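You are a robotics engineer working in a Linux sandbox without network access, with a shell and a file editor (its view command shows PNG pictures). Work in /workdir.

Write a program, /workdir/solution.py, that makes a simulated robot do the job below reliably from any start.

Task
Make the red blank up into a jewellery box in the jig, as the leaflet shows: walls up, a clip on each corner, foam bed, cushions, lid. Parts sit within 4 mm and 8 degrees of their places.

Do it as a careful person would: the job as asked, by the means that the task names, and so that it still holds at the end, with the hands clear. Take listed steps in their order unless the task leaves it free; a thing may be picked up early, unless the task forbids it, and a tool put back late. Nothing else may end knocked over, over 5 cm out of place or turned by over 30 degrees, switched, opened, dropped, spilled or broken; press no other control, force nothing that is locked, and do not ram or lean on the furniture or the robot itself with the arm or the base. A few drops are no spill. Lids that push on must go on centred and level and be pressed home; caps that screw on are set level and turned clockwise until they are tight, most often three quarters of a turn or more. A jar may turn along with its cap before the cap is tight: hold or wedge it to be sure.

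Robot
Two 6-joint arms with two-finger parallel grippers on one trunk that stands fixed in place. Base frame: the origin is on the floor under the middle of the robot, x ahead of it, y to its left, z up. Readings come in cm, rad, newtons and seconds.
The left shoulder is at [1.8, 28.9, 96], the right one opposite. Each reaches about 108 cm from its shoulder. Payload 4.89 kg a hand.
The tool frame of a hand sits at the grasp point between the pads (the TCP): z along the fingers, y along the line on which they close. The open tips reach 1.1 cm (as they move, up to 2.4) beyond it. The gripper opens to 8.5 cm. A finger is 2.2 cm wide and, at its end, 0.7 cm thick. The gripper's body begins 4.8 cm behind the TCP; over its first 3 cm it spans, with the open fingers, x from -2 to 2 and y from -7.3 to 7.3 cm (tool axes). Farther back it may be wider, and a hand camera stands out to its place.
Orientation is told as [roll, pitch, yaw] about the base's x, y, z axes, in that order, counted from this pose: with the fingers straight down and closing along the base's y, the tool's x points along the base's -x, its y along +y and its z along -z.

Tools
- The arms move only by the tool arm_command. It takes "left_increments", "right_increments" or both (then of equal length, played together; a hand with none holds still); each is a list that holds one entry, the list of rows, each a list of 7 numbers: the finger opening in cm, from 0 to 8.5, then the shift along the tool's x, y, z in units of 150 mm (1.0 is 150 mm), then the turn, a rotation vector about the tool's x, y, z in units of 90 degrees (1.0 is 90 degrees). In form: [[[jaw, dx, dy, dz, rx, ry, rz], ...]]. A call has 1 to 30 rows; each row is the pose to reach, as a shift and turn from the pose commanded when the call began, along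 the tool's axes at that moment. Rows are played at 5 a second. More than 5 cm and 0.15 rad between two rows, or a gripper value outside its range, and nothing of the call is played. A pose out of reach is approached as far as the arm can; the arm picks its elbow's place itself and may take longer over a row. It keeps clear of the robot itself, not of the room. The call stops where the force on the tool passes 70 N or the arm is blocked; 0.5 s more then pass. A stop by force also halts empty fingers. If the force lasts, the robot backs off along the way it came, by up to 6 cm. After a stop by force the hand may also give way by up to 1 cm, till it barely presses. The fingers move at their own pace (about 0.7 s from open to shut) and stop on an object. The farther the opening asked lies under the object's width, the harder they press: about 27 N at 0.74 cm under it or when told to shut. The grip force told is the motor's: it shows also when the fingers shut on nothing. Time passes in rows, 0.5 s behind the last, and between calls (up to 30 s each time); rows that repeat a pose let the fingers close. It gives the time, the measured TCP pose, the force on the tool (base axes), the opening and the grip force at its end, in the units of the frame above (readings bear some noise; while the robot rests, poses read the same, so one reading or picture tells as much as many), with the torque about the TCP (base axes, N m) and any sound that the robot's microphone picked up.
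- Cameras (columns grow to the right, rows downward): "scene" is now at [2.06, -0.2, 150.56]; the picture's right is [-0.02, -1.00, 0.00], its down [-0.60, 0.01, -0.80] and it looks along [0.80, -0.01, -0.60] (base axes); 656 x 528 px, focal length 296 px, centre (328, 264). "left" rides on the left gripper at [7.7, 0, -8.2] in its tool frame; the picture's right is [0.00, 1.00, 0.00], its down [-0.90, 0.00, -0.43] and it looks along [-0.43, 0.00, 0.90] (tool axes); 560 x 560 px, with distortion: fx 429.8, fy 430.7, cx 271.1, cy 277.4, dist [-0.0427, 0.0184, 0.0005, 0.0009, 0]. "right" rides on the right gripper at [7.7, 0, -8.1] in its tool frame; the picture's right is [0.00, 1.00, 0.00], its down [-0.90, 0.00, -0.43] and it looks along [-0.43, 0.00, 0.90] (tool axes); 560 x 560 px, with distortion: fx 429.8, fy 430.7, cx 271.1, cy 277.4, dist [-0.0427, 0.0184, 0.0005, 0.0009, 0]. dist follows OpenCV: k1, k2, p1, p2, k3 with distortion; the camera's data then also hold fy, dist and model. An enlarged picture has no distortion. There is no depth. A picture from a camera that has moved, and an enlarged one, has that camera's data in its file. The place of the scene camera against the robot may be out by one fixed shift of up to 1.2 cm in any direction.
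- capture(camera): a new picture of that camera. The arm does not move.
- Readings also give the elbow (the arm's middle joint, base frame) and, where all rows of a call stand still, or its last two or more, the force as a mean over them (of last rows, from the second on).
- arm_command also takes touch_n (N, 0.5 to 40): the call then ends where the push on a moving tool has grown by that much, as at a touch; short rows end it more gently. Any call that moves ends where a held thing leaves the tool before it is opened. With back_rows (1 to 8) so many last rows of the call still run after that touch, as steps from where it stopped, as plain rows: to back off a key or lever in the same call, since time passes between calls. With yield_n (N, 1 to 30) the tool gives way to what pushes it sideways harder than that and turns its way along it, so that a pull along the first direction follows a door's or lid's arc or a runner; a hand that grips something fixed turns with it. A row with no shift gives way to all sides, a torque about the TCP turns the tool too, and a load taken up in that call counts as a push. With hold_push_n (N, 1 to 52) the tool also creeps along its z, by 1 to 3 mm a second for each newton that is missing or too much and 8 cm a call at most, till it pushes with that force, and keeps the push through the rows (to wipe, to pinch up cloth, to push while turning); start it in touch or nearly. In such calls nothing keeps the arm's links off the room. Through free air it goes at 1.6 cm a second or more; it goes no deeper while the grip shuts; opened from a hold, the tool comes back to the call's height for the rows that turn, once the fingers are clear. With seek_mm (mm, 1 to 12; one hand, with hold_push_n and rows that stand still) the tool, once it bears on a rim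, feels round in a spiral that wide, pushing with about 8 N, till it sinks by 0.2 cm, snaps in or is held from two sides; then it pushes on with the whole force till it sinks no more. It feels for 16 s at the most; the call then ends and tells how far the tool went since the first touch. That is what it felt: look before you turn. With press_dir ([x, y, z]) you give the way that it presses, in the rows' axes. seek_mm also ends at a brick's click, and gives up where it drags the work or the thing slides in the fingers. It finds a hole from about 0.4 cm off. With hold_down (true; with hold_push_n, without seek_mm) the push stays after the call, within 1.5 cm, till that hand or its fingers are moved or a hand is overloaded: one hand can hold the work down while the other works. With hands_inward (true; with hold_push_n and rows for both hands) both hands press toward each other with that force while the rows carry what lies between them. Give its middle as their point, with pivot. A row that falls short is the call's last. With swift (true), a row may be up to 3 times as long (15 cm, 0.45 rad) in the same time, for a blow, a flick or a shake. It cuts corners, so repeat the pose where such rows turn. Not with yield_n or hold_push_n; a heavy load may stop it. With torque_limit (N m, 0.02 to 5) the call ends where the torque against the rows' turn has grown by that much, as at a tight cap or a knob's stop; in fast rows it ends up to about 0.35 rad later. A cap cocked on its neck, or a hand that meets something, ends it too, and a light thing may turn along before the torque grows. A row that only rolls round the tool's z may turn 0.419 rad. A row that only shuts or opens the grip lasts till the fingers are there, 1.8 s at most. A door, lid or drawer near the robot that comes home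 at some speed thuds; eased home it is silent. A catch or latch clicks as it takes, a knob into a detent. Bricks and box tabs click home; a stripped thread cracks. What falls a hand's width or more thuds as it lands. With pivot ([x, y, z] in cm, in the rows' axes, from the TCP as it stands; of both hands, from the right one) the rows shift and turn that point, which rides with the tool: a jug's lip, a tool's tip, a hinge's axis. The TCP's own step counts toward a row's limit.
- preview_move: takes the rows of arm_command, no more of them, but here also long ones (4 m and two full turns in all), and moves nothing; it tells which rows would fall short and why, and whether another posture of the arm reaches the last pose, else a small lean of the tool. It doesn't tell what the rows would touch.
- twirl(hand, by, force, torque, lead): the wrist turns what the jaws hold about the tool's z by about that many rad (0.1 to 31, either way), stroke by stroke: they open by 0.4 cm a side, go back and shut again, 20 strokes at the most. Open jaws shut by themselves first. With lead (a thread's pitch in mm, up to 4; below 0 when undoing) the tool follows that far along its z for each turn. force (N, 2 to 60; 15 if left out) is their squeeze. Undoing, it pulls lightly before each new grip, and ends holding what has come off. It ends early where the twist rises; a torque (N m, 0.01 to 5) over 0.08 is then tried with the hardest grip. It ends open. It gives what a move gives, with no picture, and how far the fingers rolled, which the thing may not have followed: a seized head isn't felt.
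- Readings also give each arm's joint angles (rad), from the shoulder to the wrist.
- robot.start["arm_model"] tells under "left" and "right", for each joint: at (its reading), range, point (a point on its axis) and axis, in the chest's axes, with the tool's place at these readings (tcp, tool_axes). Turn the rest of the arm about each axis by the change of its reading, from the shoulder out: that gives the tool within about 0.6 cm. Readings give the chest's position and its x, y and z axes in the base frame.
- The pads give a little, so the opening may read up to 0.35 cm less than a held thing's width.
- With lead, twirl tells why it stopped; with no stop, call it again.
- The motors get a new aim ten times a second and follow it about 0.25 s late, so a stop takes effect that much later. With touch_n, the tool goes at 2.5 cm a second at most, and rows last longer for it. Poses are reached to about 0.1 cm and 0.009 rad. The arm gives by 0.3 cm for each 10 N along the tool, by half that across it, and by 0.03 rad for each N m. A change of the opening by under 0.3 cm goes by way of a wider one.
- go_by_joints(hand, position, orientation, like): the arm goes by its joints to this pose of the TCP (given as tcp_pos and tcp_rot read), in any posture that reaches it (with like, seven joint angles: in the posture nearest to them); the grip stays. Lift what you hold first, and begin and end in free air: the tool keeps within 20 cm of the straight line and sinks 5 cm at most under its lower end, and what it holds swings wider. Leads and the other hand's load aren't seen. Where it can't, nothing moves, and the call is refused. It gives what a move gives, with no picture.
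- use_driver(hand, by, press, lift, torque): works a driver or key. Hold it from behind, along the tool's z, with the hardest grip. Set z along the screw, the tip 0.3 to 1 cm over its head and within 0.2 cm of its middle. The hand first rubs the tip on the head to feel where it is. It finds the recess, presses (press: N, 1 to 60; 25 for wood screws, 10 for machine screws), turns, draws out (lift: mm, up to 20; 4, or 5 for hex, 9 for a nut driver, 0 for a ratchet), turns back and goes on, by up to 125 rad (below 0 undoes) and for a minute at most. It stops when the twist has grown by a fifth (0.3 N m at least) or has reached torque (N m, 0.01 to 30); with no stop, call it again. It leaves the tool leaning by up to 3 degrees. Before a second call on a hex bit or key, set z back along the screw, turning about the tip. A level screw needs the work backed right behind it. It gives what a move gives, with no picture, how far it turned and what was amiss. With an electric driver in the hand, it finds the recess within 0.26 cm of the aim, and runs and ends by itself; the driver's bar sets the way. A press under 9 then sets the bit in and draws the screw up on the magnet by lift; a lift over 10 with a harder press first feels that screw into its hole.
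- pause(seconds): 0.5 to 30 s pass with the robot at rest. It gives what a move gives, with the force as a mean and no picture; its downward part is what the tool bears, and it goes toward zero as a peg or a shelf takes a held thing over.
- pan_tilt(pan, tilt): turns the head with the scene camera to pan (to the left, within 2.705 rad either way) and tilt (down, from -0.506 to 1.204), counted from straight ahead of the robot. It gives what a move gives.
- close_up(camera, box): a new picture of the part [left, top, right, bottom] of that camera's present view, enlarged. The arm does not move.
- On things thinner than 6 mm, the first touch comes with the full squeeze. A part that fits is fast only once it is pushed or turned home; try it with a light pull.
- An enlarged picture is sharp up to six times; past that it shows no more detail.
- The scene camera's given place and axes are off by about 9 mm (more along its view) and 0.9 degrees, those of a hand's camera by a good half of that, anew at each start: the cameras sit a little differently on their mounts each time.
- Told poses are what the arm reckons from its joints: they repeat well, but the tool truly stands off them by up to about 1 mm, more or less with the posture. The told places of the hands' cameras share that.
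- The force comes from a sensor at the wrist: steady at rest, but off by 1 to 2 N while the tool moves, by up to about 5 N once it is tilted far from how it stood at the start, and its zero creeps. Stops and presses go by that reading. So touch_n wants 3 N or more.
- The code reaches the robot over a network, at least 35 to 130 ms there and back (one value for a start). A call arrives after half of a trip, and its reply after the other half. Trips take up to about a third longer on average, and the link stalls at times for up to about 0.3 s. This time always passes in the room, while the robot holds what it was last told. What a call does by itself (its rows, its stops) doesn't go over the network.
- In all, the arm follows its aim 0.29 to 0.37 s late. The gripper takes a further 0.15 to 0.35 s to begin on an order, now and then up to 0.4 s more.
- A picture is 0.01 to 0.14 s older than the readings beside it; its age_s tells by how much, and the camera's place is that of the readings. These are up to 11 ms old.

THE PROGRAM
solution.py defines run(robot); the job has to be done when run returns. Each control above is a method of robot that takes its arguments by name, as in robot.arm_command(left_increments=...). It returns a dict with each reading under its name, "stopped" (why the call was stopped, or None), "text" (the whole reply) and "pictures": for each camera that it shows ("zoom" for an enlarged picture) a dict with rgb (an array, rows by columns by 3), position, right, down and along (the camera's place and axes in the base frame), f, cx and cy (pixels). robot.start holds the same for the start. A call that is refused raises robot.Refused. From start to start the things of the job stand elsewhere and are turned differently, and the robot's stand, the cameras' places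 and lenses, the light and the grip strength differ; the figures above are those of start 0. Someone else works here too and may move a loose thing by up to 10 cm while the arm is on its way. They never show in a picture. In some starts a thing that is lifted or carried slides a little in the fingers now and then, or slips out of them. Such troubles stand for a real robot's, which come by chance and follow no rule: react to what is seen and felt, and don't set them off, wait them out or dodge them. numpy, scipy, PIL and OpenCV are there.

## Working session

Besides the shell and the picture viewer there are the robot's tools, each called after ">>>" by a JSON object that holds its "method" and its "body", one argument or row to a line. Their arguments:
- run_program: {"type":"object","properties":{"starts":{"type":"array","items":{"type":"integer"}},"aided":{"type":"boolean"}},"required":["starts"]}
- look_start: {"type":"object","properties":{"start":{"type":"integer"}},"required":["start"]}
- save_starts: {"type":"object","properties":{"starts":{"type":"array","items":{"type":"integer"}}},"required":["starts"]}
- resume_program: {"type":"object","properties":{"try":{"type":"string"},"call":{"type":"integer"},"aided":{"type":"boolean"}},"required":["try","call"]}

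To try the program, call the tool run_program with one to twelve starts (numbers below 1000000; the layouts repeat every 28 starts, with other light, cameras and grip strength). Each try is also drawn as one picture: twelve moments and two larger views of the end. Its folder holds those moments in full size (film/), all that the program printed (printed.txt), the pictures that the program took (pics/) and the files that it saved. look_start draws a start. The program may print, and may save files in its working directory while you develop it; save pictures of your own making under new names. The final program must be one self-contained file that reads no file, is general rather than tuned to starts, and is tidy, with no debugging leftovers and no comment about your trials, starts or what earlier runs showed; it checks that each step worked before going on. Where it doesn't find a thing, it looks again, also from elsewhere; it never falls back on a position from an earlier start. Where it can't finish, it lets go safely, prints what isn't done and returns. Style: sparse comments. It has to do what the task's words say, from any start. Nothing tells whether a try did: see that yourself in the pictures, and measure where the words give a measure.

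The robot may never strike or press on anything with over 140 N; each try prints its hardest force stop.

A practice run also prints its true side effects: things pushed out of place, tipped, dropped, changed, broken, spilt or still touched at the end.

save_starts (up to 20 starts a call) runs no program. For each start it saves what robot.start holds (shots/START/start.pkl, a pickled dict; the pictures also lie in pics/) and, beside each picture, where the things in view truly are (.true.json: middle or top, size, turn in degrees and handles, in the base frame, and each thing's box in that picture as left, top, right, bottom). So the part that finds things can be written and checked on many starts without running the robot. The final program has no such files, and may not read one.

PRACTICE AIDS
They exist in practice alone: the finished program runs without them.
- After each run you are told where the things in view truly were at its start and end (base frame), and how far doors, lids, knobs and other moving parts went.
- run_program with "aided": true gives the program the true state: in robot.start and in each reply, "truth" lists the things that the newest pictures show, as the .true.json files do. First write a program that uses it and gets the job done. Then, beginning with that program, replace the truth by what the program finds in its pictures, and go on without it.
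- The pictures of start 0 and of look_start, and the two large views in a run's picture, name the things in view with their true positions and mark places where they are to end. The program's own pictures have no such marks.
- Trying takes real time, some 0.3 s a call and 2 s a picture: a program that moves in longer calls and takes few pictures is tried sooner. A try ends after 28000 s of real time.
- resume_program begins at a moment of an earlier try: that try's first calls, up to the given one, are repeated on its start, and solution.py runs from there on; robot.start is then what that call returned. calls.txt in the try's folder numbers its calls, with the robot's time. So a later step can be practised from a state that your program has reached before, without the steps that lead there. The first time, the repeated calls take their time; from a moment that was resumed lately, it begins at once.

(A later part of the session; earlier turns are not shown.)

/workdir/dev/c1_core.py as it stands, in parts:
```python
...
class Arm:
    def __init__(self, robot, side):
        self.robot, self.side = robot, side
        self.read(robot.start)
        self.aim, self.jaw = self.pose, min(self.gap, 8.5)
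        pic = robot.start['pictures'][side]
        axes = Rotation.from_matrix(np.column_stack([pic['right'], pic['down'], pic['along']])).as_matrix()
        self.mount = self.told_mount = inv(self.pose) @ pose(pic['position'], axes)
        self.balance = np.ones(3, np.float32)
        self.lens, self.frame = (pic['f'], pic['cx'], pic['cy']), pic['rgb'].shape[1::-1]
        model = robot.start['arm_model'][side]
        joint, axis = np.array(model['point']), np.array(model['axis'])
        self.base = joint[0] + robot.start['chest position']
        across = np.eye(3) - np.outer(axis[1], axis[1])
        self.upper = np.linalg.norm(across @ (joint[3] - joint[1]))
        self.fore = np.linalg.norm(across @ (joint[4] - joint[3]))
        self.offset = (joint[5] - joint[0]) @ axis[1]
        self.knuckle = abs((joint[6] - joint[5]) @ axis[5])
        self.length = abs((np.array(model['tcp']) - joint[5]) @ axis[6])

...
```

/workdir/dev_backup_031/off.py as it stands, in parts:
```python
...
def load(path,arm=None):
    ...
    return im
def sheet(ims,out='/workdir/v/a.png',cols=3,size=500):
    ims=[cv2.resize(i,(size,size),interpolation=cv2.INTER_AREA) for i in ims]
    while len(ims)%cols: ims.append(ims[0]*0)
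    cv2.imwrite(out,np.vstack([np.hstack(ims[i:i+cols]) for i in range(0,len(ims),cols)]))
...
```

>>> {"method": "run_program", "body": {
  "starts": [448,449,451,454,458,459,461,464,465,467,472,473]
}}

```text
start 448: the program ran to its end; ended at 1210 s after 506 calls; force stops 0; side effects: none; picture: runs/033_start448/film.png
truly, at the start (base frame, cm): red tray blank middle [84.2, 9.0, 77.1], turned -90.0 degrees; corner clip middle [70.9, -11.7, 73.8], turned -165.0 degrees; corner clip middle [93.6, -39.7, 75.2], turned 28.0 degrees; corner clip middle [75.5, -4.3, 75.2], turned -116.0 degrees; corner clip middle [86.1, -26.1, 75.2], turned -93.0 degrees; foam bed middle [80.3, -45.8, 75.2], turned 110.0 degrees; ring cushion middle [99.5, -34.2, 75.0], turned 103.0 degrees; ring cushion middle [87.4, -31.8, 75.7], turned 104.0 degrees; ribboned lid middle [84.5, 31.0, 76.1], turned -173.0 degrees; red tray blank near wall middle [77.7, 9.0, 77.1], turned to -0.0 degrees (shut 90.0, open 0.0); red tray blank left wall middle [84.2, 17.0, 77.1], turned to -0.0 degrees (shut 90.0, open 0.0); red tray blank right wall middle [84.2, 1.0, 77.1], turned to -0.0 degrees (shut 90.0, open 0.0); red tray blank far wall middle [90.7, 9.0, 77.1], turned to -0.0 degrees (shut 90.0, open 0.0)
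truly, at the end (base frame, cm): red tray blank middle [86.3, -11.5, 75.3], turned -90.0 degrees; corner clip middle [81.9, -5.8, 77.7], turned 90.0 degrees; ribboned lid middle [86.2, -11.6, 79.0], turned -90.0 degrees; kitchen scale middle [35.0, -72.6, 72.9], turned 180.0 degrees
truly, parts that move: red tray blank near wall turns from 90 (shut) to 0 (open) degrees: -0 at the start, -0 to 90.5 on the way, 85.6 at the end; red tray blank left wall turns from 90 (shut) to 0 (open) degrees: -0 at the start, -0 to 89.6 on the way, 89.1 at the end; red tray blank right wall turns from 90 (shut) to 0 (open) degrees: -0 at the start, -0 to 88.4 on the way, 85.8 at the end; red tray blank far wall turns from 90 (shut) to 0 (open) degrees: -0 at the start, -0 to 90 on the way, 88.5 at the end; front right blank near short wall turns from 0 (shut) to 90 (open) degrees: 0 at the start, 0 to 0 on the way, 0 at the end; front right blank right long wall turns from 0 (shut) to 90 (open) degrees: 0 at the start, 0 to 0 on the way, 0 at the end; front left blank near short wall turns from 0 (shut) to 90 (open) degrees: 0 at the start, 0 to 0 on the way, 0 at the end; front left blank left long wall turns from 0 (shut) to 90 (open) degrees: 0 at the start, 0 to 0 on the way, 0 at the end
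The box is made up.

start 449: the program ran to its end; ended at 1377 s after 567 calls; force stops 1, the hardest at 70 N; side effects: none; picture: runs/033_start449/film.png
truly, at the start (base frame, cm): red tray blank middle [84.2, -1.0, 77.1], turned -90.0 degrees; corner clip middle [97.0, -49.3, 74.2], turned -90.0 degrees; corner clip middle [76.4, -27.5, 75.2], turned 43.0 degrees; corner clip middle [97.3, -44.1, 74.2], turned -111.0 degrees; corner clip middle [87.3, -40.7, 75.2], turned 73.0 degrees; foam bed middle [90.2, -59.4, 75.2], turned 177.0 degrees; ring cushion middle [81.5, -35.0, 75.7], turned -101.0 degrees; ring cushion middle [99.3, -22.8, 75.8], turned -87.0 degrees; ribboned lid middle [85.9, 17.1, 76.1], turned -22.0 degrees; red tray blank near wall middle [77.7, -1.0, 77.1], turned to -0.0 degrees (shut 90.0, open 0.0); red tray blank left wall middle [84.2, 7.0, 77.1], turned to -0.0 degrees (shut 90.0, open 0.0); red tray blank right wall middle [84.2, -9.0, 77.1], turned to -0.0 degrees (shut 90.0, open 0.0); red tray blank far wall middle [90.7, -1.0, 77.1], turned to -0.0 degrees (shut 90.0, open 0.0); forming jig middle [86.2, -21.5, 75.7], turned -90.0 degrees
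truly, at the end (base frame, cm): red tray blank middle [86.3, -21.5, 75.3], turned -90.0 degrees; ribboned lid middle [86.2, -21.4, 79.0], turned -90.0 degrees
truly, parts that move: red tray blank near wall turns from 90 (shut) to 0 (open) degrees: -0 at the start, -0 to 89.3 on the way, 85.3 at the end; red tray blank left wall turns from 90 (shut) to 0 (open) degrees: -0 at the start, -0 to 88.4 on the way, 87.4 at the end; red tray blank right wall turns from 90 (shut) to 0 (open) degrees: -0 at the start, -0 to 90.6 on the way, 87.6 at the end; red tray blank far wall turns from 90 (shut) to 0 (open) degrees: -0 at the start, -0 to 90.7 on the way, 88.6 at the end; front right blank near short wall turns from 0 (shut) to 90 (open) degrees: 0 at the start, 0 to 0 on the way, 0 at the end; front right blank right long wall turns from 0 (shut) to 90 (open) degrees: 0 at the start, 0 to 0 on the way, 0 at the end; front left blank near short wall turns from 0 (shut) to 90 (open) degrees: 0 at the start, 0 to 0 on the way, 0 at the end; front left blank left long wall turns from 0 (shut) to 90 (open) degrees: 0 at the start, 0 to 0 on the way, 0 at the end
The box is made up.

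start 451: the program ran to its end; ended at 1185 s after 513 calls; force stops 1, the hardest at 70 N; side effects: none; picture: runs/033_start451/film.png
truly, at the start (base frame, cm): red tray blank middle [74.2, 14.0, 77.1], turned -90.0 degrees; corner clip middle [81.2, -28.9, 75.2], turned 127.0 degrees; corner clip middle [71.3, -27.3, 75.2], turned -75.0 degrees; corner clip middle [82.2, -20.3, 75.2], turned 116.0 degrees; foam bed middle [72.3, -44.5, 75.2], turned -143.0 degrees; ring cushion middle [89.0, -26.0, 75.9], turned -44.0 degrees; ring cushion middle [86.8, -12.7, 75.9], turned 18.0 degrees; ribboned lid middle [68.7, 33.6, 76.1], turned -121.0 degrees; red tray blank near wall middle [67.7, 14.0, 77.1], turned to -0.0 degrees (shut 90.0, open 0.0); red tray blank left wall middle [74.2, 22.0, 77.1], turned to -0.0 degrees (shut 90.0, open 0.0); red tray blank right wall middle [74.2, 6.0, 77.1], turned to -0.0 degrees (shut 90.0, open 0.0); red tray blank far wall middle [80.7, 14.0, 77.1], turned to -0.0 degrees (shut 90.0, open 0.0); plywood board middle [74.2, -4.0, 75.0], turned -90.0 degrees; forming jig middle [76.2, -6.5, 75.7], turned -90.0 degrees; front right blank near short wall middle [88.5, 9.4, 73.1], turned to 0.0 degrees (shut 0.0, open 90.0); front left blank near short wall middle [88.5, 25.6, 73.1], turned to 0.0 degrees (shut 0.0, open 90.0)
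truly, at the end (base frame, cm): red tray blank middle [76.3, -6.5, 75.3], turned -90.0 degrees; ring cushion middle [76.1, -9.1, 76.7], turned -91.0 degrees; ribboned lid middle [76.2, -6.5, 79.0], turned 90.0 degrees; kitchen scale middle [25.0, -67.6, 72.9], turned 180.0 degrees
truly, parts that move: red tray blank near wall turns from 90 (shut) to 0 (open) degrees: -0 at the start, -0 to 89.3 on the way, 85.4 at the end; red tray blank left wall turns from 90 (shut) to 0 (open) degrees: -0 at the start, -0 to 89.1 on the way, 87.2 at the end; red tray blank right wall turns from 90 (shut) to 0 (open) degrees: -0 at the start, -0 to 89.3 on the way, 87.5 at the end; red tray blank far wall turns from 90 (shut) to 0 (open) degrees: -0 at the start, -0 to 92 on the way, 88.6 at the end; front right blank near short wall turns from 0 (shut) to 90 (open) degrees: 0 at the start, 0 to 0 on the way, 0 at the end; front left blank near short wall turns from 0 (shut) to 90 (open) degrees: 0 at the start, 0 to 0 on the way, 0 at the end; front right blank right long wall turns from 0 (shut) to 90 (open) degrees: 0 at the start, 0 to 0 on the way, 0 at the end; front left blank left long wall turns from 0 (shut) to 90 (open) degrees: 0 at the start, 0 to 0 on the way, 0 at the end
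The box is made up.

start 454: the program ran to its end; ended at 1277 s after 516 calls; force stops 0; side effects: none; picture: runs/033_start454/film.png
truly, at the start (base frame, cm): red tray blank middle [79.2, 9.0, 77.1], turned -90.0 degrees; corner clip middle [71.4, -13.4, 75.2], turned 136.0 degrees; corner clip middle [68.0, -27.1, 74.4], turned 71.0 degrees; corner clip middle [81.4, -46.0, 75.2], turned 137.0 degrees; corner clip middle [70.0, -44.9, 75.2], turned 150.0 degrees; foam bed middle [83.0, -33.3, 75.2], turned 94.0 degrees; ring cushion middle [92.9, -20.1, 76.0], turned 128.0 degrees; ring cushion middle [94.7, -29.6, 75.6], turned 133.0 degrees; ribboned lid middle [85.4, 26.8, 76.1], turned 171.0 degrees; red tray blank near wall middle [72.7, 9.0, 77.1], turned to -0.0 degrees (shut 90.0, open 0.0); red tray blank left wall middle [79.2, 17.0, 77.1], turned to -0.0 degrees (shut 90.0, open 0.0); red tray blank right wall middle [79.2, 1.0, 77.1], turned to -0.0 degrees (shut 90.0, open 0.0); red tray blank far wall middle [85.7, 9.0, 77.1], turned to -0.0 degrees (shut 90.0, open 0.0); plywood board middle [79.2, -9.0, 75.0], turned -90.0 degrees; forming jig middle [81.2, -11.5, 75.7], turned -90.0 degrees
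truly, at the end (base frame, cm): red tray blank middle [81.3, -11.5, 75.3], turned -90.0 degrees; corner clip middle [76.9, -5.8, 77.7], turned 90.0 degrees; ring cushion middle [81.2, -8.8, 76.7], turned 90.0 degrees; ribboned lid middle [81.2, -11.5, 79.0], turned 90.0 degrees; kitchen scale tare button middle [24.5, -64.0, 73.9], slid to -0.0 (shut 0.0, open 0.2); kitchen scale middle [30.0, -72.6, 72.9], turned 180.0 degrees
truly, parts that move: red tray blank near wall turns from 90 (shut) to 0 (open) degrees: -0 at the start, -0 to 89.7 on the way, 86.1 at the end; red tray blank left wall turns from 90 (shut) to 0 (open) degrees: -0 at the start, -0 to 91 on the way, 89.1 at the end; red tray blank right wall turns from 90 (shut) to 0 (open) degrees: -0 at the start, -0 to 87.6 on the way, 85.6 at the end; red tray blank far wall turns from 90 (shut) to 0 (open) degrees: -0 at the start, -0 to 90.8 on the way, 87.7 at the end; front right blank near short wall turns from 0 (shut) to 90 (open) degrees: 0 at the start, 0 to 0 on the way, 0 at the end; front right blank right long wall turns from 0 (shut) to 90 (open) degrees: 0 at the start, 0 to 0 on the way, 0 at the end; front left blank near short wall turns from 0 (shut) to 90 (open) degrees: 0 at the start, 0 to 0 on the way, 0 at the end; kitchen scale tare button slides from 0 (shut) to 2 (open) mm: -0 at the start, -0 to -0 on the way, -0 at the end
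The box is made up.

start 458: the program ran to its end; ended at 1293 s after 530 calls; force stops 0; side effects: none; picture: runs/033_start458/film.png
truly, at the start (base frame, cm): red tray blank middle [84.2, 14.0, 77.1], turned -90.0 degrees; corner clip middle [76.7, -1.7, 75.2], turned 98.0 degrees; corner clip middle [100.9, -19.3, 74.3], turned 162.0 degrees; corner clip middle [72.9, -14.9, 74.4], turned 63.0 degrees; corner clip middle [92.4, -32.7, 75.2], turned -18.0 degrees; foam bed middle [77.7, -42.1, 75.2], turned -159.0 degrees; ring cushion middle [81.2, -26.8, 75.7], turned 177.0 degrees; ring cushion middle [93.9, -24.0, 75.7], turned -102.0 degrees; ribboned lid middle [78.0, 36.6, 76.1], turned -75.0 degrees; red tray blank near wall middle [77.7, 14.0, 77.1], turned to -0.0 degrees (shut 90.0, open 0.0); red tray blank left wall middle [84.2, 22.0, 77.1], turned to -0.0 degrees (shut 90.0, open 0.0); forming jig middle [86.2, -6.5, 75.7], turned -90.0 degrees; plywood board middle [84.2, -4.0, 75.0], turned -90.0 degrees; red tray blank right wall middle [84.2, 6.0, 77.1], turned to -0.0 degrees (shut 90.0, open 0.0); red tray blank far wall middle [90.7, 14.0, 77.1], turned to -0.0 degrees (shut 90.0, open 0.0)
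truly, at the end (base frame, cm): red tray blank middle [86.3, -6.5, 75.3], turned -90.0 degrees; corner clip middle [90.5, -0.7, 77.7], turned 0.0 degrees; ribboned lid middle [86.2, -6.5, 79.0], turned 90.0 degrees; kitchen scale tare button middle [29.5, -59.0, 73.9], slid to -0.0 (shut 0.0, open 0.2); kitchen scale middle [35.0, -67.6, 72.9], turned 180.0 degrees
truly, parts that move: red tray blank near wall turns from 90 (shut) to 0 (open) degrees: -0 at the start, -0 to 89.1 on the way, 85.7 at the end; red tray blank left wall turns from 90 (shut) to 0 (open) degrees: -0 at the start, -0 to 90 on the way, 88.7 at the end; red tray blank right wall turns from 90 (shut) to 0 (open) degrees: -0 at the start, -0 to 89.2 on the way, 86.1 at the end; red tray blank far wall turns from 90 (shut) to 0 (open) degrees: -0 at the start, -0 to 88.9 on the way, 88 at the end; front right blank near short wall turns from 0 (shut) to 90 (open) degrees: 0 at the start, 0 to 0 on the way, 0 at the end; front right blank right long wall turns from 0 (shut) to 90 (open) degrees: 0 at the start, 0 to 0 on the way, 0 at the end; front left blank near short wall turns from 0 (shut) to 90 (open) degrees: 0 at the start, 0 to 0 on the way, 0 at the end; front left blank left long wall turns from 0 (shut) to 90 (open) degrees: 0 at the start, 0 to 0 on the way, 0 at the end
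The box is made up.

start 459: the program ran to its end; ended at 1143 s after 473 calls; force stops 0; side effects: none; picture: runs/033_start459/film.png
truly, at the start (base frame, cm): red tray blank middle [79.2, 4.0, 77.1], turned -90.0 degrees; corner clip middle [72.0, -33.2, 75.2], turned 106.0 degrees; corner clip middle [71.3, -44.7, 75.2], turned 63.0 degrees; corner clip middle [93.4, -31.5, 75.4], turned 144.0 degrees; foam bed middle [79.2, -47.5, 75.2], turned -90.0 degrees; ring cushion middle [94.6, -38.5, 74.3], turned -93.0 degrees; ring cushion middle [88.5, -50.8, 75.7], turned 178.0 degrees; ribboned lid middle [73.2, 27.5, 75.8], turned 175.0 degrees; red tray blank near wall middle [72.7, 4.0, 77.1], turned to -0.0 degrees (shut 90.0, open 0.0); red tray blank left wall middle [79.2, 12.0, 77.1], turned to -0.0 degrees (shut 90.0, open 0.0); red tray blank right wall middle [79.2, -4.0, 77.1], turned to -0.0 degrees (shut 90.0, open 0.0); red tray blank far wall middle [85.7, 4.0, 77.1], turned to -0.0 degrees (shut 90.0, open 0.0); forming jig middle [81.2, -16.5, 75.7], turned -90.0 degrees; plywood board middle [79.2, -14.0, 75.0], turned -90.0 degrees
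truly, at the end (base frame, cm): red tray blank middle [81.3, -16.5, 75.3], turned -90.0 degrees; ribboned lid middle [81.3, -16.6, 79.0], turned -90.0 degrees
truly, parts that move: red tray blank near wall turns from 90 (shut) to 0 (open) degrees: -0 at the start, -0 to 89.1 on the way, 86.8 at the end; red tray blank left wall turns from 90 (shut) to 0 (open) degrees: -0 at the start, -0 to 89.3 on the way, 88.9 at the end; red tray blank right wall turns from 90 (shut) to 0 (open) degrees: -0 at the start, -0 to 89.7 on the way, 86.3 at the end; red tray blank far wall turns from 90 (shut) to 0 (open) degrees: -0 at the start, -0 to 90 on the way, 87.1 at the end; front right blank near short wall turns from 0 (shut) to 90 (open) degrees: 0 at the start, 0 to 0 on the way, 0 at the end; front right blank right long wall turns from 0 (shut) to 90 (open) degrees: 0 at the start, 0 to 0 on the way, 0 at the end; front left blank near short wall turns from 0 (shut) to 90 (open) degrees: 0 at the start, 0 to 0 on the way, 0 at the end; front left blank left long wall turns from 0 (shut) to 90 (open) degrees: 0 at the start, 0 to 0 on the way, 0 at the end
The box is made up.

start 461: the program ran to its end; ended at 1384 s after 567 calls; force stops 1, the hardest at 70 N; side effects: none; picture: runs/033_start461/film.png
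truly, at the start (base frame, cm): red tray blank middle [79.2, 19.0, 77.1], turned -90.0 degrees; corner clip middle [73.6, -20.8, 75.2], turned 171.0 degrees; corner clip middle [86.7, -31.8, 75.2], turned -139.0 degrees; corner clip middle [95.6, -15.7, 74.0], turned 1.0 degrees; corner clip middle [69.3, 8.4, 75.2], turned 87.0 degrees; foam bed middle [79.2, -32.5, 75.2], turned -90.0 degrees; ring cushion middle [69.7, -0.5, 75.7], turned -148.0 degrees; ring cushion middle [84.9, -18.8, 75.7], turned -141.0 degrees; ribboned lid middle [83.6, 42.3, 76.0], turned 141.0 degrees; red tray blank near wall middle [72.7, 19.0, 77.1], turned to -0.0 degrees (shut 90.0, open 0.0); red tray blank left wall middle [79.2, 27.0, 77.1], turned to -0.0 degrees (shut 90.0, open 0.0); red tray blank right wall middle [79.2, 11.0, 77.1], turned to -0.0 degrees (shut 90.0, open 0.0); red tray blank far wall middle [85.7, 19.0, 77.1], turned to -0.0 degrees (shut 90.0, open 0.0); forming jig middle [81.2, -1.5, 75.7], turned -90.0 degrees; plywood board middle [79.2, 1.0, 75.0], turned -90.0 degrees; front left blank near short wall middle [93.5, 30.6, 73.1], turned to 0.0 degrees (shut 0.0, open 90.0)
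truly, at the end (base frame, cm): red tray blank middle [81.3, -1.5, 75.3], turned -90.0 degrees; corner clip middle [76.9, 4.3, 77.7], turned 90.0 degrees; ring cushion middle [81.1, 1.2, 76.7], turned -90.0 degrees; ribboned lid middle [81.2, -1.5, 79.0], turned -90.0 degrees; kitchen scale middle [30.0, -62.6, 72.9], turned 180.0 degrees
truly, parts that move: red tray blank near wall turns from 90 (shut) to 0 (open) degrees: -0 at the start, -0 to 89.3 on the way, 85.9 at the end; red tray blank left wall turns from 90 (shut) to 0 (open) degrees: -0 at the start, -0 to 88.9 on the way, 88.8 at the end; red tray blank right wall turns from 90 (shut) to 0 (open) degrees: -0 at the start, -0 to 87.5 on the way, 85.9 at the end; red tray blank far wall turns from 90 (shut) to 0 (open) degrees: -0 at the start, -0 to 89.7 on the way, 87.9 at the end; front left blank near short wall turns from 0 (shut) to 90 (open) degrees: 0 at the start, 0 to 0 on the way, 0 at the end; front right blank near short wall turns from 0 (shut) to 90 (open) degrees: 0 at the start, 0 to 0 on the way, 0 at the end; front right blank right long wall turns from 0 (shut) to 90 (open) degrees: 0 at the start, 0 to 0 on the way, 0 at the end; kitchen scale tare button slides from 0 (shut) to 2 (open) mm: -0 at the start, -0 to -0 on the way, -0 at the end
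The box is made up.

start 464: the program ran to its end; ended at 1255 s after 531 calls; force stops 0; side effects: none; picture: runs/033_start464/film.png
truly, at the start (base frame, cm): red tray blank middle [79.2, 19.0, 77.1], turned -90.0 degrees; corner clip middle [95.2, -21.4, 74.1], turned -162.0 degrees; corner clip middle [83.7, -37.3, 75.2], turned -29.0 degrees; corner clip middle [89.0, -33.9, 75.2], turned 104.0 degrees; corner clip middle [84.2, -14.0, 75.2], turned -115.0 degrees; foam bed middle [73.2, -35.4, 75.2], turned -173.0 degrees; ring cushion middle [72.4, -14.9, 75.7], turned 18.0 degrees; ring cushion middle [69.3, -6.8, 75.7], turned -108.0 degrees; ribboned lid middle [78.1, 45.0, 75.8], turned -88.0 degrees; red tray blank near wall middle [72.7, 19.0, 77.1], turned to -0.0 degrees (shut 90.0, open 0.0); red tray blank left wall middle [79.2, 27.0, 77.1], turned to -0.0 degrees (shut 90.0, open 0.0); red tray blank right wall middle [79.2, 11.0, 77.1], turned to -0.0 degrees (shut 90.0, open 0.0); red tray blank far wall middle [85.7, 19.0, 77.1], turned to -0.0 degrees (shut 90.0, open 0.0); forming jig middle [81.2, -1.5, 75.7], turned -90.0 degrees; plywood board middle [79.2, 1.0, 75.0], turned -90.0 degrees
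truly, at the end (base frame, cm): red tray blank middle [81.3, -1.4, 75.3], turned -90.0 degrees; ring cushion middle [81.0, -4.3, 76.7], turned -90.0 degrees; ribboned lid middle [81.3, -1.6, 79.0], turned -90.0 degrees; kitchen scale middle [30.0, -62.6, 72.9], turned 180.0 degrees
truly, parts that move: red tray blank near wall turns from 90 (shut) to 0 (open) degrees: -0 at the start, -0 to 89 on the way, 87.2 at the end; red tray blank left wall turns from 90 (shut) to 0 (open) degrees: -0 at the start, -0 to 91.7 on the way, 89.6 at the end; red tray blank right wall turns from 90 (shut) to 0 (open) degrees: -0 at the start, -0 to 88.3 on the way, 85.5 at the end; red tray blank far wall turns from 90 (shut) to 0 (open) degrees: -0 at the start, -0 to 88.2 on the way, 86.9 at the end; front right blank near short wall turns from 0 (shut) to 90 (open) degrees: 0 at the start, 0 to 0 on the way, 0 at the end; front right blank right long wall turns from 0 (shut) to 90 (open) degrees: 0 at the start, 0 to 0 on the way, 0 at the end; front left blank near short wall turns from 0 (shut) to 90 (open) degrees: 0 at the start, 0 to 0 on the way, 0 at the end; front left blank left long wall turns from 0 (shut) to 90 (open) degrees: 0 at the start, 0 to 0 on the way, 0 at the end
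The box is made up.

start 465: the program ran to its end; ended at 1316 s after 543 calls; force stops 0; side effects: none; picture: runs/033_start465/film.png
truly, at the start (base frame, cm): red tray blank middle [79.2, 14.0, 77.1], turned -90.0 degrees; corner clip middle [95.6, -23.8, 74.0], turned 19.0 degrees; corner clip middle [68.1, -31.2, 74.4], turned -177.0 degrees; corner clip middle [80.6, -18.2, 75.2], turned 104.0 degrees; corner clip middle [90.7, -17.2, 74.1], turned 20.0 degrees; foam bed middle [80.4, -40.8, 75.2], turned 83.0 degrees; ring cushion middle [67.9, -12.7, 75.7], turned 168.0 degrees; ring cushion middle [88.5, -23.9, 75.7], turned 161.0 degrees; ribboned lid middle [76.6, 36.9, 76.1], turned 2.0 degrees; red tray blank near wall middle [72.7, 14.0, 77.1], turned to -0.0 degrees (shut 90.0, open 0.0); red tray blank left wall middle [79.2, 22.0, 77.1], turned to -0.0 degrees (shut 90.0, open 0.0); red tray blank right wall middle [79.2, 6.0, 77.1], turned to -0.0 degrees (shut 90.0, open 0.0); red tray blank far wall middle [85.7, 14.0, 77.1], turned to -0.0 degrees (shut 90.0, open 0.0); forming jig middle [81.2, -6.5, 75.7], turned -90.0 degrees; plywood board middle [79.2, -4.0, 75.0], turned -90.0 degrees; small packing box middle [100.5, -41.0, 76.5], turned -90.0 degrees
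truly, at the end (base frame, cm): red tray blank middle [81.3, -6.5, 75.3], turned -90.0 degrees; ribboned lid middle [81.2, -6.5, 79.0], turned -90.0 degrees; kitchen scale middle [30.0, -67.6, 72.9], turned 180.0 degrees
truly, parts that move: red tray blank near wall turns from 90 (shut) to 0 (open) degrees: -0 at the start, -0 to 89.6 on the way, 85.6 at the end; red tray blank left wall turns from 90 (shut) to 0 (open) degrees: -0 at the start, -0 to 89.7 on the way, 88.3 at the end; red tray blank right wall turns from 90 (shut) to 0 (open) degrees: -0 at the start, -0 to 88.7 on the way, 86.3 at the end; red tray blank far wall turns from 90 (shut) to 0 (open) degrees: -0 at the start, -0 to 88.7 on the way, 88.4 at the end; front right blank near short wall turns from 0 (shut) to 90 (open) degrees: 0 at the start, 0 to 0 on the way, 0 at the end; front right blank right long wall turns from 0 (shut) to 90 (open) degrees: 0 at the start, 0 to 0 on the way, 0 at the end; front left blank near short wall turns from 0 (shut) to 90 (open) degrees: 0 at the start, 0 to 0 on the way, 0 at the end; front left blank left long wall turns from 0 (shut) to 90 (open) degrees: 0 at the start, 0 to 0 on the way, 0 at the end
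The box is made up.

start 467: the program ran to its end; ended at 1457 s after 597 calls; force stops 0; side effects: none; picture: runs/033_start467/film.png
truly, at the start (base frame, cm): red tray blank middle [74.2, 9.0, 77.1], turned -90.0 degrees; corner clip middle [63.5, -8.1, 75.2], turned -9.0 degrees; corner clip middle [90.0, -4.9, 73.5], turned 172.0 degrees; corner clip middle [86.8, -13.2, 74.0], turned 84.0 degrees; corner clip middle [70.8, -28.4, 75.2], turned -49.0 degrees; foam bed middle [77.2, -43.0, 75.2], turned 149.0 degrees; ring cushion middle [89.5, -27.7, 75.5], turned 58.0 degrees; ring cushion middle [64.2, -44.2, 75.7], turned 34.0 degrees; ribboned lid middle [82.3, 32.4, 75.8], turned -83.0 degrees; red tray blank near wall middle [67.7, 9.0, 77.1], turned to -0.0 degrees (shut 90.0, open 0.0); red tray blank left wall middle [74.2, 17.0, 77.1], turned to -0.0 degrees (shut 90.0, open 0.0); red tray blank right wall middle [74.2, 1.0, 77.1], turned to -0.0 degrees (shut 90.0, open 0.0); red tray blank far wall middle [80.7, 9.0, 77.1], turned to -0.0 degrees (shut 90.0, open 0.0); forming jig middle [76.2, -11.5, 75.7], turned -90.0 degrees; plywood board middle [74.2, -9.0, 75.0], turned -90.0 degrees; small packing box middle [95.5, -46.0, 76.5], turned -90.0 degrees
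truly, at the end (base frame, cm): red tray blank middle [76.3, -11.5, 75.3], turned -90.0 degrees; corner clip middle [80.5, -5.7, 77.7], turned 0.0 degrees; corner clip middle [71.9, -17.3, 77.7], turned -180.0 degrees; ribboned lid middle [76.2, -11.5, 79.0], turned -90.0 degrees
truly, parts that move: red tray blank near wall turns from 90 (shut) to 0 (open) degrees: -0 at the start, -0 to 90 on the way, 85.3 at the end; red tray blank left wall turns from 90 (shut) to 0 (open) degrees: -0 at the start, -0 to 90.1 on the way, 87.4 at the end; red tray blank right wall turns from 90 (shut) to 0 (open) degrees: -0 at the start, -0 to 89.1 on the way, 87.1 at the end; red tray blank far wall turns from 90 (shut) to 0 (open) degrees: -0 at the start, -0 to 90 on the way, 88.6 at the end; front right blank near short wall turns from 0 (shut) to 90 (open) degrees: 0 at the start, 0 to 0 on the way, 0 at the end; front right blank right long wall turns from 0 (shut) to 90 (open) degrees: 0 at the start, 0 to 0 on the way, 0 at the end; front left blank near short wall turns from 0 (shut) to 90 (open) degrees: 0 at the start, 0 to 0 on the way, 0 at the end; front left blank left long wall turns from 0 (shut) to 90 (open) degrees: 0 at the start, 0 to 0 on the way, 0 at the end
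The box is made up.

start 472: the program ran to its end; ended at 1299 s after 552 calls; force stops 1, the hardest at 70 N; side effects: none; picture: runs/033_start472/film.png
truly, at the start (base frame, cm): red tray blank middle [79.2, 19.0, 77.1], turned -90.0 degrees; corner clip middle [69.4, 7.5, 75.2], turned 156.0 degrees; corner clip middle [79.1, -19.9, 75.2], turned -175.0 degrees; corner clip middle [68.1, -22.4, 74.1], turned -179.0 degrees; foam bed middle [82.6, -37.2, 75.2], turned 140.0 degrees; ring cushion middle [94.4, -19.2, 75.9], turned 72.0 degrees; ring cushion middle [98.1, -1.2, 75.0], turned -22.0 degrees; ribboned lid middle [76.8, 39.5, 76.1], turned 170.0 degrees; kitchen scale middle [30.0, -62.6, 72.9], turned 180.0 degrees; red tray blank left wall middle [79.2, 27.0, 77.1], turned to -0.0 degrees (shut 90.0, open 0.0); red tray blank near wall middle [72.7, 19.0, 77.1], turned to -0.0 degrees (shut 90.0, open 0.0); red tray blank far wall middle [85.7, 19.0, 77.1], turned to -0.0 degrees (shut 90.0, open 0.0); red tray blank right wall middle [79.2, 11.0, 77.1], turned to -0.0 degrees (shut 90.0, open 0.0); front left blank near short wall middle [93.5, 30.6, 73.1], turned to 0.0 degrees (shut 0.0, open 90.0); top tool cabinet drawer middle [30.0, -53.1, 59.4], slid to 0.0 (shut 0.0, open 33.5)
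truly, at the end (base frame, cm): red tray blank middle [81.3, -1.5, 75.3], turned -90.0 degrees; corner clip middle [85.5, 4.2, 77.7], turned 0.0 degrees; ring cushion middle [81.1, 1.2, 76.7], turned -90.0 degrees; ribboned lid middle [81.2, -1.6, 79.0], turned -90.0 degrees; kitchen scale middle [30.0, -62.6, 72.9], turned 180.0 degrees; kitchen scale tare button middle [24.5, -54.0, 73.9], slid to -0.0 (shut 0.0, open 0.2)
truly, parts that move: red tray blank left wall turns from 90 (shut) to 0 (open) degrees: -0 at the start, -0 to 92 on the way, 89.2 at the end; red tray blank near wall turns from 90 (shut) to 0 (open) degrees: -0 at the start, -0 to 89.4 on the way, 86.3 at the end; red tray blank far wall turns from 90 (shut) to 0 (open) degrees: -0 at the start, -0 to 90.2 on the way, 87.7 at the end; red tray blank right wall turns from 90 (shut) to 0 (open) degrees: -0 at the start, -0 to 87 on the way, 85.6 at the end; front left blank near short wall turns from 0 (shut) to 90 (open) degrees: 0 at the start, 0 to 0 on the way, 0 at the end; top tool cabinet drawer slides from 0 (shut) to 335 (open) mm: 0 at the start, 0 to 0 on the way, 0 at the end; front right blank right long wall turns from 0 (shut) to 90 (open) degrees: 0 at the start, 0 to 0 on the way, 0 at the end; front right blank near short wall turns from 0 (shut) to 90 (open) degrees: 0 at the start, 0 to 0 on the way, 0 at the end
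The box is made up.

start 473: the program ran to its end; ended at 1229 s after 522 calls; force stops 0; side effects: none; picture: runs/033_start473/film.png
truly, at the start (base frame, cm): red tray blank middle [79.2, 19.0, 77.1], turned -90.0 degrees; corner clip middle [69.6, -34.2, 75.2], turned 171.0 degrees; corner clip middle [82.5, -22.6, 75.2], turned 110.0 degrees; corner clip middle [87.3, -31.4, 75.2], turned -61.0 degrees; corner clip middle [97.0, -24.8, 73.8], turned -27.0 degrees; foam bed middle [79.2, -32.5, 75.2], turned -90.0 degrees; ring cushion middle [76.4, -15.1, 75.7], turned -142.0 degrees; ring cushion middle [96.5, 2.4, 75.8], turned 39.0 degrees; ribboned lid middle [82.7, 39.6, 76.1], turned -36.0 degrees; red tray blank near wall middle [72.7, 19.0, 77.1], turned to -0.0 degrees (shut 90.0, open 0.0); red tray blank left wall middle [79.2, 27.0, 77.1], turned to -0.0 degrees (shut 90.0, open 0.0); red tray blank right wall middle [79.2, 11.0, 77.1], turned to -0.0 degrees (shut 90.0, open 0.0); red tray blank far wall middle [85.7, 19.0, 77.1], turned to -0.0 degrees (shut 90.0, open 0.0); forming jig middle [81.2, -1.5, 75.7], turned -90.0 degrees
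truly, at the end (base frame, cm): red tray blank middle [81.3, -1.5, 75.3], turned -90.0 degrees; ring cushion middle [81.0, 1.3, 76.7], turned 89.0 degrees; ribboned lid middle [81.2, -1.6, 79.0], turned 90.0 degrees; kitchen scale middle [30.0, -62.6, 72.9], turned 180.0 degrees; kitchen scale tare button middle [24.5, -54.0, 73.9], slid to -0.0 (shut 0.0, open 0.2)
truly, parts that move: red tray blank near wall turns from 90 (shut) to 0 (open) degrees: -0 at the start, -0 to 89.5 on the way, 86.5 at the end; red tray blank left wall turns from 90 (shut) to 0 (open) degrees: -0 at the start, -0 to 90.1 on the way, 89.2 at the end; red tray blank right wall turns from 90 (shut) to 0 (open) degrees: -0 at the start, -0 to 88.3 on the way, 85.7 at the end; red tray blank far wall turns from 90 (shut) to 0 (open) degrees: -0 at the start, -0 to 89.5 on the way, 87.4 at the end; front right blank near short wall turns from 0 (shut) to 90 (open) degrees: 0 at the start, 0 to 0 on the way, 0 at the end; front right blank right long wall turns from 0 (shut) to 90 (open) degrees: 0 at the start, 0 to 0 on the way, 0 at the end; front left blank near short wall turns from 0 (shut) to 90 (open) degrees: 0 at the start, 0 to 0 on the way, 0 at the end; front left blank left long wall turns from 0 (shut) to 90 (open) degrees: 0 at the start, 0 to 0 on the way, 0 at the end
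The box is made up.
```

```bash
cd /workdir/dev; cat > t99.py <<'E'
import cv2,numpy as np,glob,json,os,sys
ims=[]
for run in sorted(glob.glob('/workdir/runs/%s_*'%sys.argv[1])):
    P=[]
    for f in sorted(glob.glob(run+'/pics/*_zoom.json'),key=lambda f:int(os.path.basename(f).split('_')[0])):
        j=json.load(open(f)); im=f[:-4]+'png'; h,w=cv2.imread(im).shape[:2]
        d=np.array(j['along'])+np.array(j['right'])*(w/2-j['cx'])/j['f']+np.array(j['down'])*(h/2-j['cy'])/j['f']
        p=np.array(j['position']); P.append((int(os.path.basename(f).split('_')[0]),im,p+d*(76.7-p[2])/d[2],w/j['f'],np.linalg.norm(d*(76.7-p[2])/d[2])))
    c=np.mean([q[2] for q in P[-3:]],0)
    ins=[q for q in P[:-5] if 1.5<abs(q[2][1]-c[1])<4.5 and abs(q[2][0]-c[0])<2.2 and q[4]>19 and q[3]<0.7]
    ev=[]
    for a,b,z in zip(P[25:],P[26:],P[24:]):
        if a[3]>1.1 and b[3]>1.1 and 10.5<a[2][1]-b[2][1]<13.5 and abs(a[2][0]-b[2][0])<2 and z[3]<1.1 and a[0]>45: ev.append((z[0],round(z[4]),a[0]))
    print(os.path.basename(run),ins[-1][0],P[-1][0],'searches after (picture, its range, first wide one):',ev)
    for q in (ins[-2],P[-2]):
        im=cv2.resize(cv2.imread(q[1]),(280,280),interpolation=cv2.INTER_AREA); cv2.putText(im,run[-3:]+':'+str(q[0]),(3,16),0,0.55,(0,255,255),2); ims.append(im)
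while len(ims)%6: ims.append(ims[0]*0)
cv2.imwrite('/workdir/v/a.png',np.vstack([np.hstack(ims[i:i+6]) for i in range(0,len(ims),6)]))
E
python3 t99.py 033
```

```text
033_start448 510 558 searches after (picture, its range, first wide one): []
033_start449 572 620 searches after (picture, its range, first wide one): []
033_start451 528 564 searches after (picture, its range, first wide one): [(300, 20, 303)]
033_start454 519 567 searches after (picture, its range, first wide one): [(301, 16, 307)]
033_start458 533 583 searches after (picture, its range, first wide one): []
033_start459 478 522 searches after (picture, its range, first wide one): []
033_start461 571 621 searches after (picture, its range, first wide one): [(343, 21, 346)]
033_start464 535 584 searches after (picture, its range, first wide one): [(504, 21, 506)]
033_start465 547 596 searches after (picture, its range, first wide one): []
033_start467 604 652 searches after (picture, its range, first wide one): []
033_start472 557 605 searches after (picture, its range, first wide one): []
033_start473 524 574 searches after (picture, its range, first wide one): []
```

View /workdir/v/a.png

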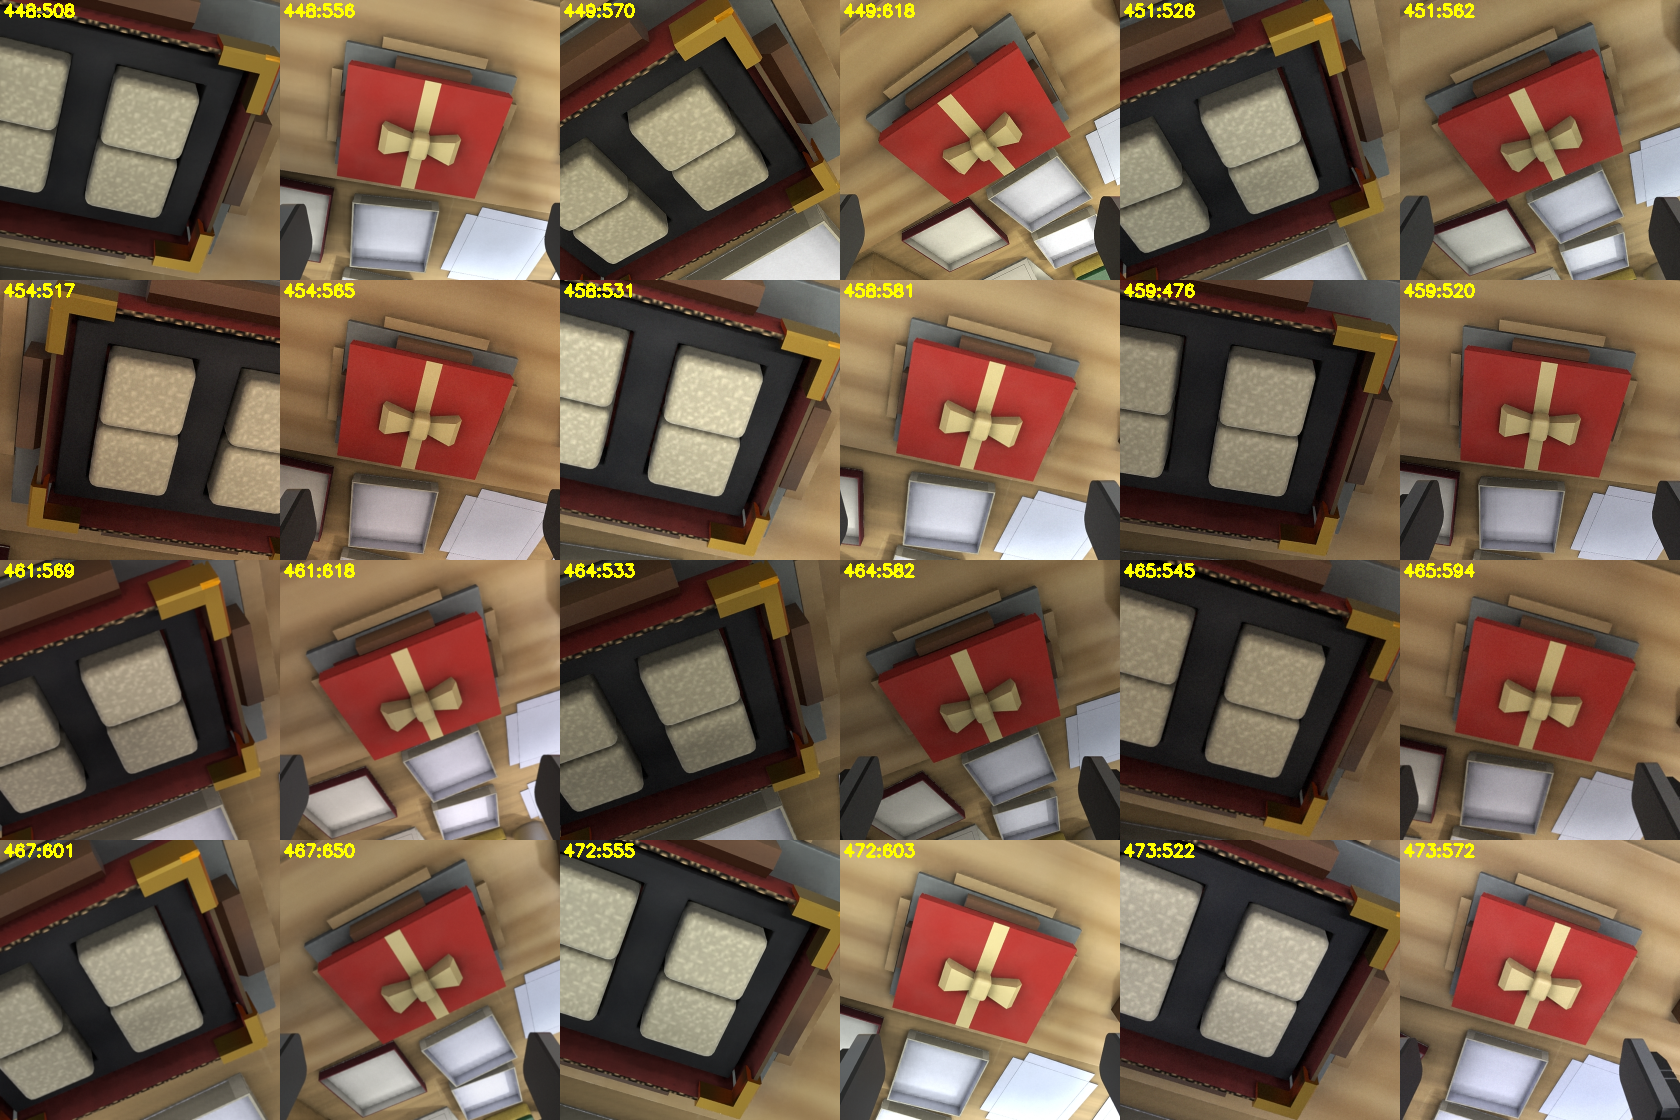

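```bash
cd /workdir/dev; cat > t100.py <<'E'
import cv2,numpy as np,glob,json,os,sys
ims=[]
def add(f,t):
    im=cv2.resize(cv2.imread(f),(210,210),interpolation=cv2.INTER_AREA); cv2.putText(im,t,(3,16),0,0.5,(0,255,255),2); ims.append(im)
allP={}
for run in sorted(glob.glob('/workdir/runs/%s_*'%sys.argv[1])):
    P=[]
    for f in sorted(glob.glob(run+'/pics/*_zoom.json'),key=lambda f:int(os.path.basename(f).split('_')[0])):
        j=json.load(open(f)); im=f[:-4]+'png'; h,w=cv2.imread(im).shape[:2]
        d=np.array(j['along'])+np.array(j['right'])*(w/2-j['cx'])/j['f']+np.array(j['down'])*(h/2-j['cy'])/j['f']
        p=np.array(j['position']); P.append((int(os.path.basename(f).split('_')[0]),im,p+d*(76.2-p[2])/d[2],w/j['f'],np.linalg.norm(d*(76.2-p[2])/d[2])))
    allP[run[-3:]]=P
    c=np.mean([q[2] for q in P[-3:]],0)
    ins=[q for q in P[:-8] if np.linalg.norm((q[2]-c)[:2])<2.2 and q[4]>23 and q[3]>0.65]
    q=ins[-2]; add(q[1],run[-3:]+':'+str(q[0]))
while len(ims)%8: ims.append(ims[0]*0)
for e in sys.argv[2:]:
    s,n=e.split(':'); P=allP[s]; k=[q[0] for q in P].index(int(n))
    for q in P[k-3:k+5]: add(q[1],s+':'+str(q[0]))
cv2.imwrite('/workdir/v/a.png',np.vstack([np.hstack(ims[i:i+8]) for i in range(0,len(ims),8)]))
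E
python3 t100.py 033 451:300 454:301 461:343 464:504
```

```text
(no output)
```

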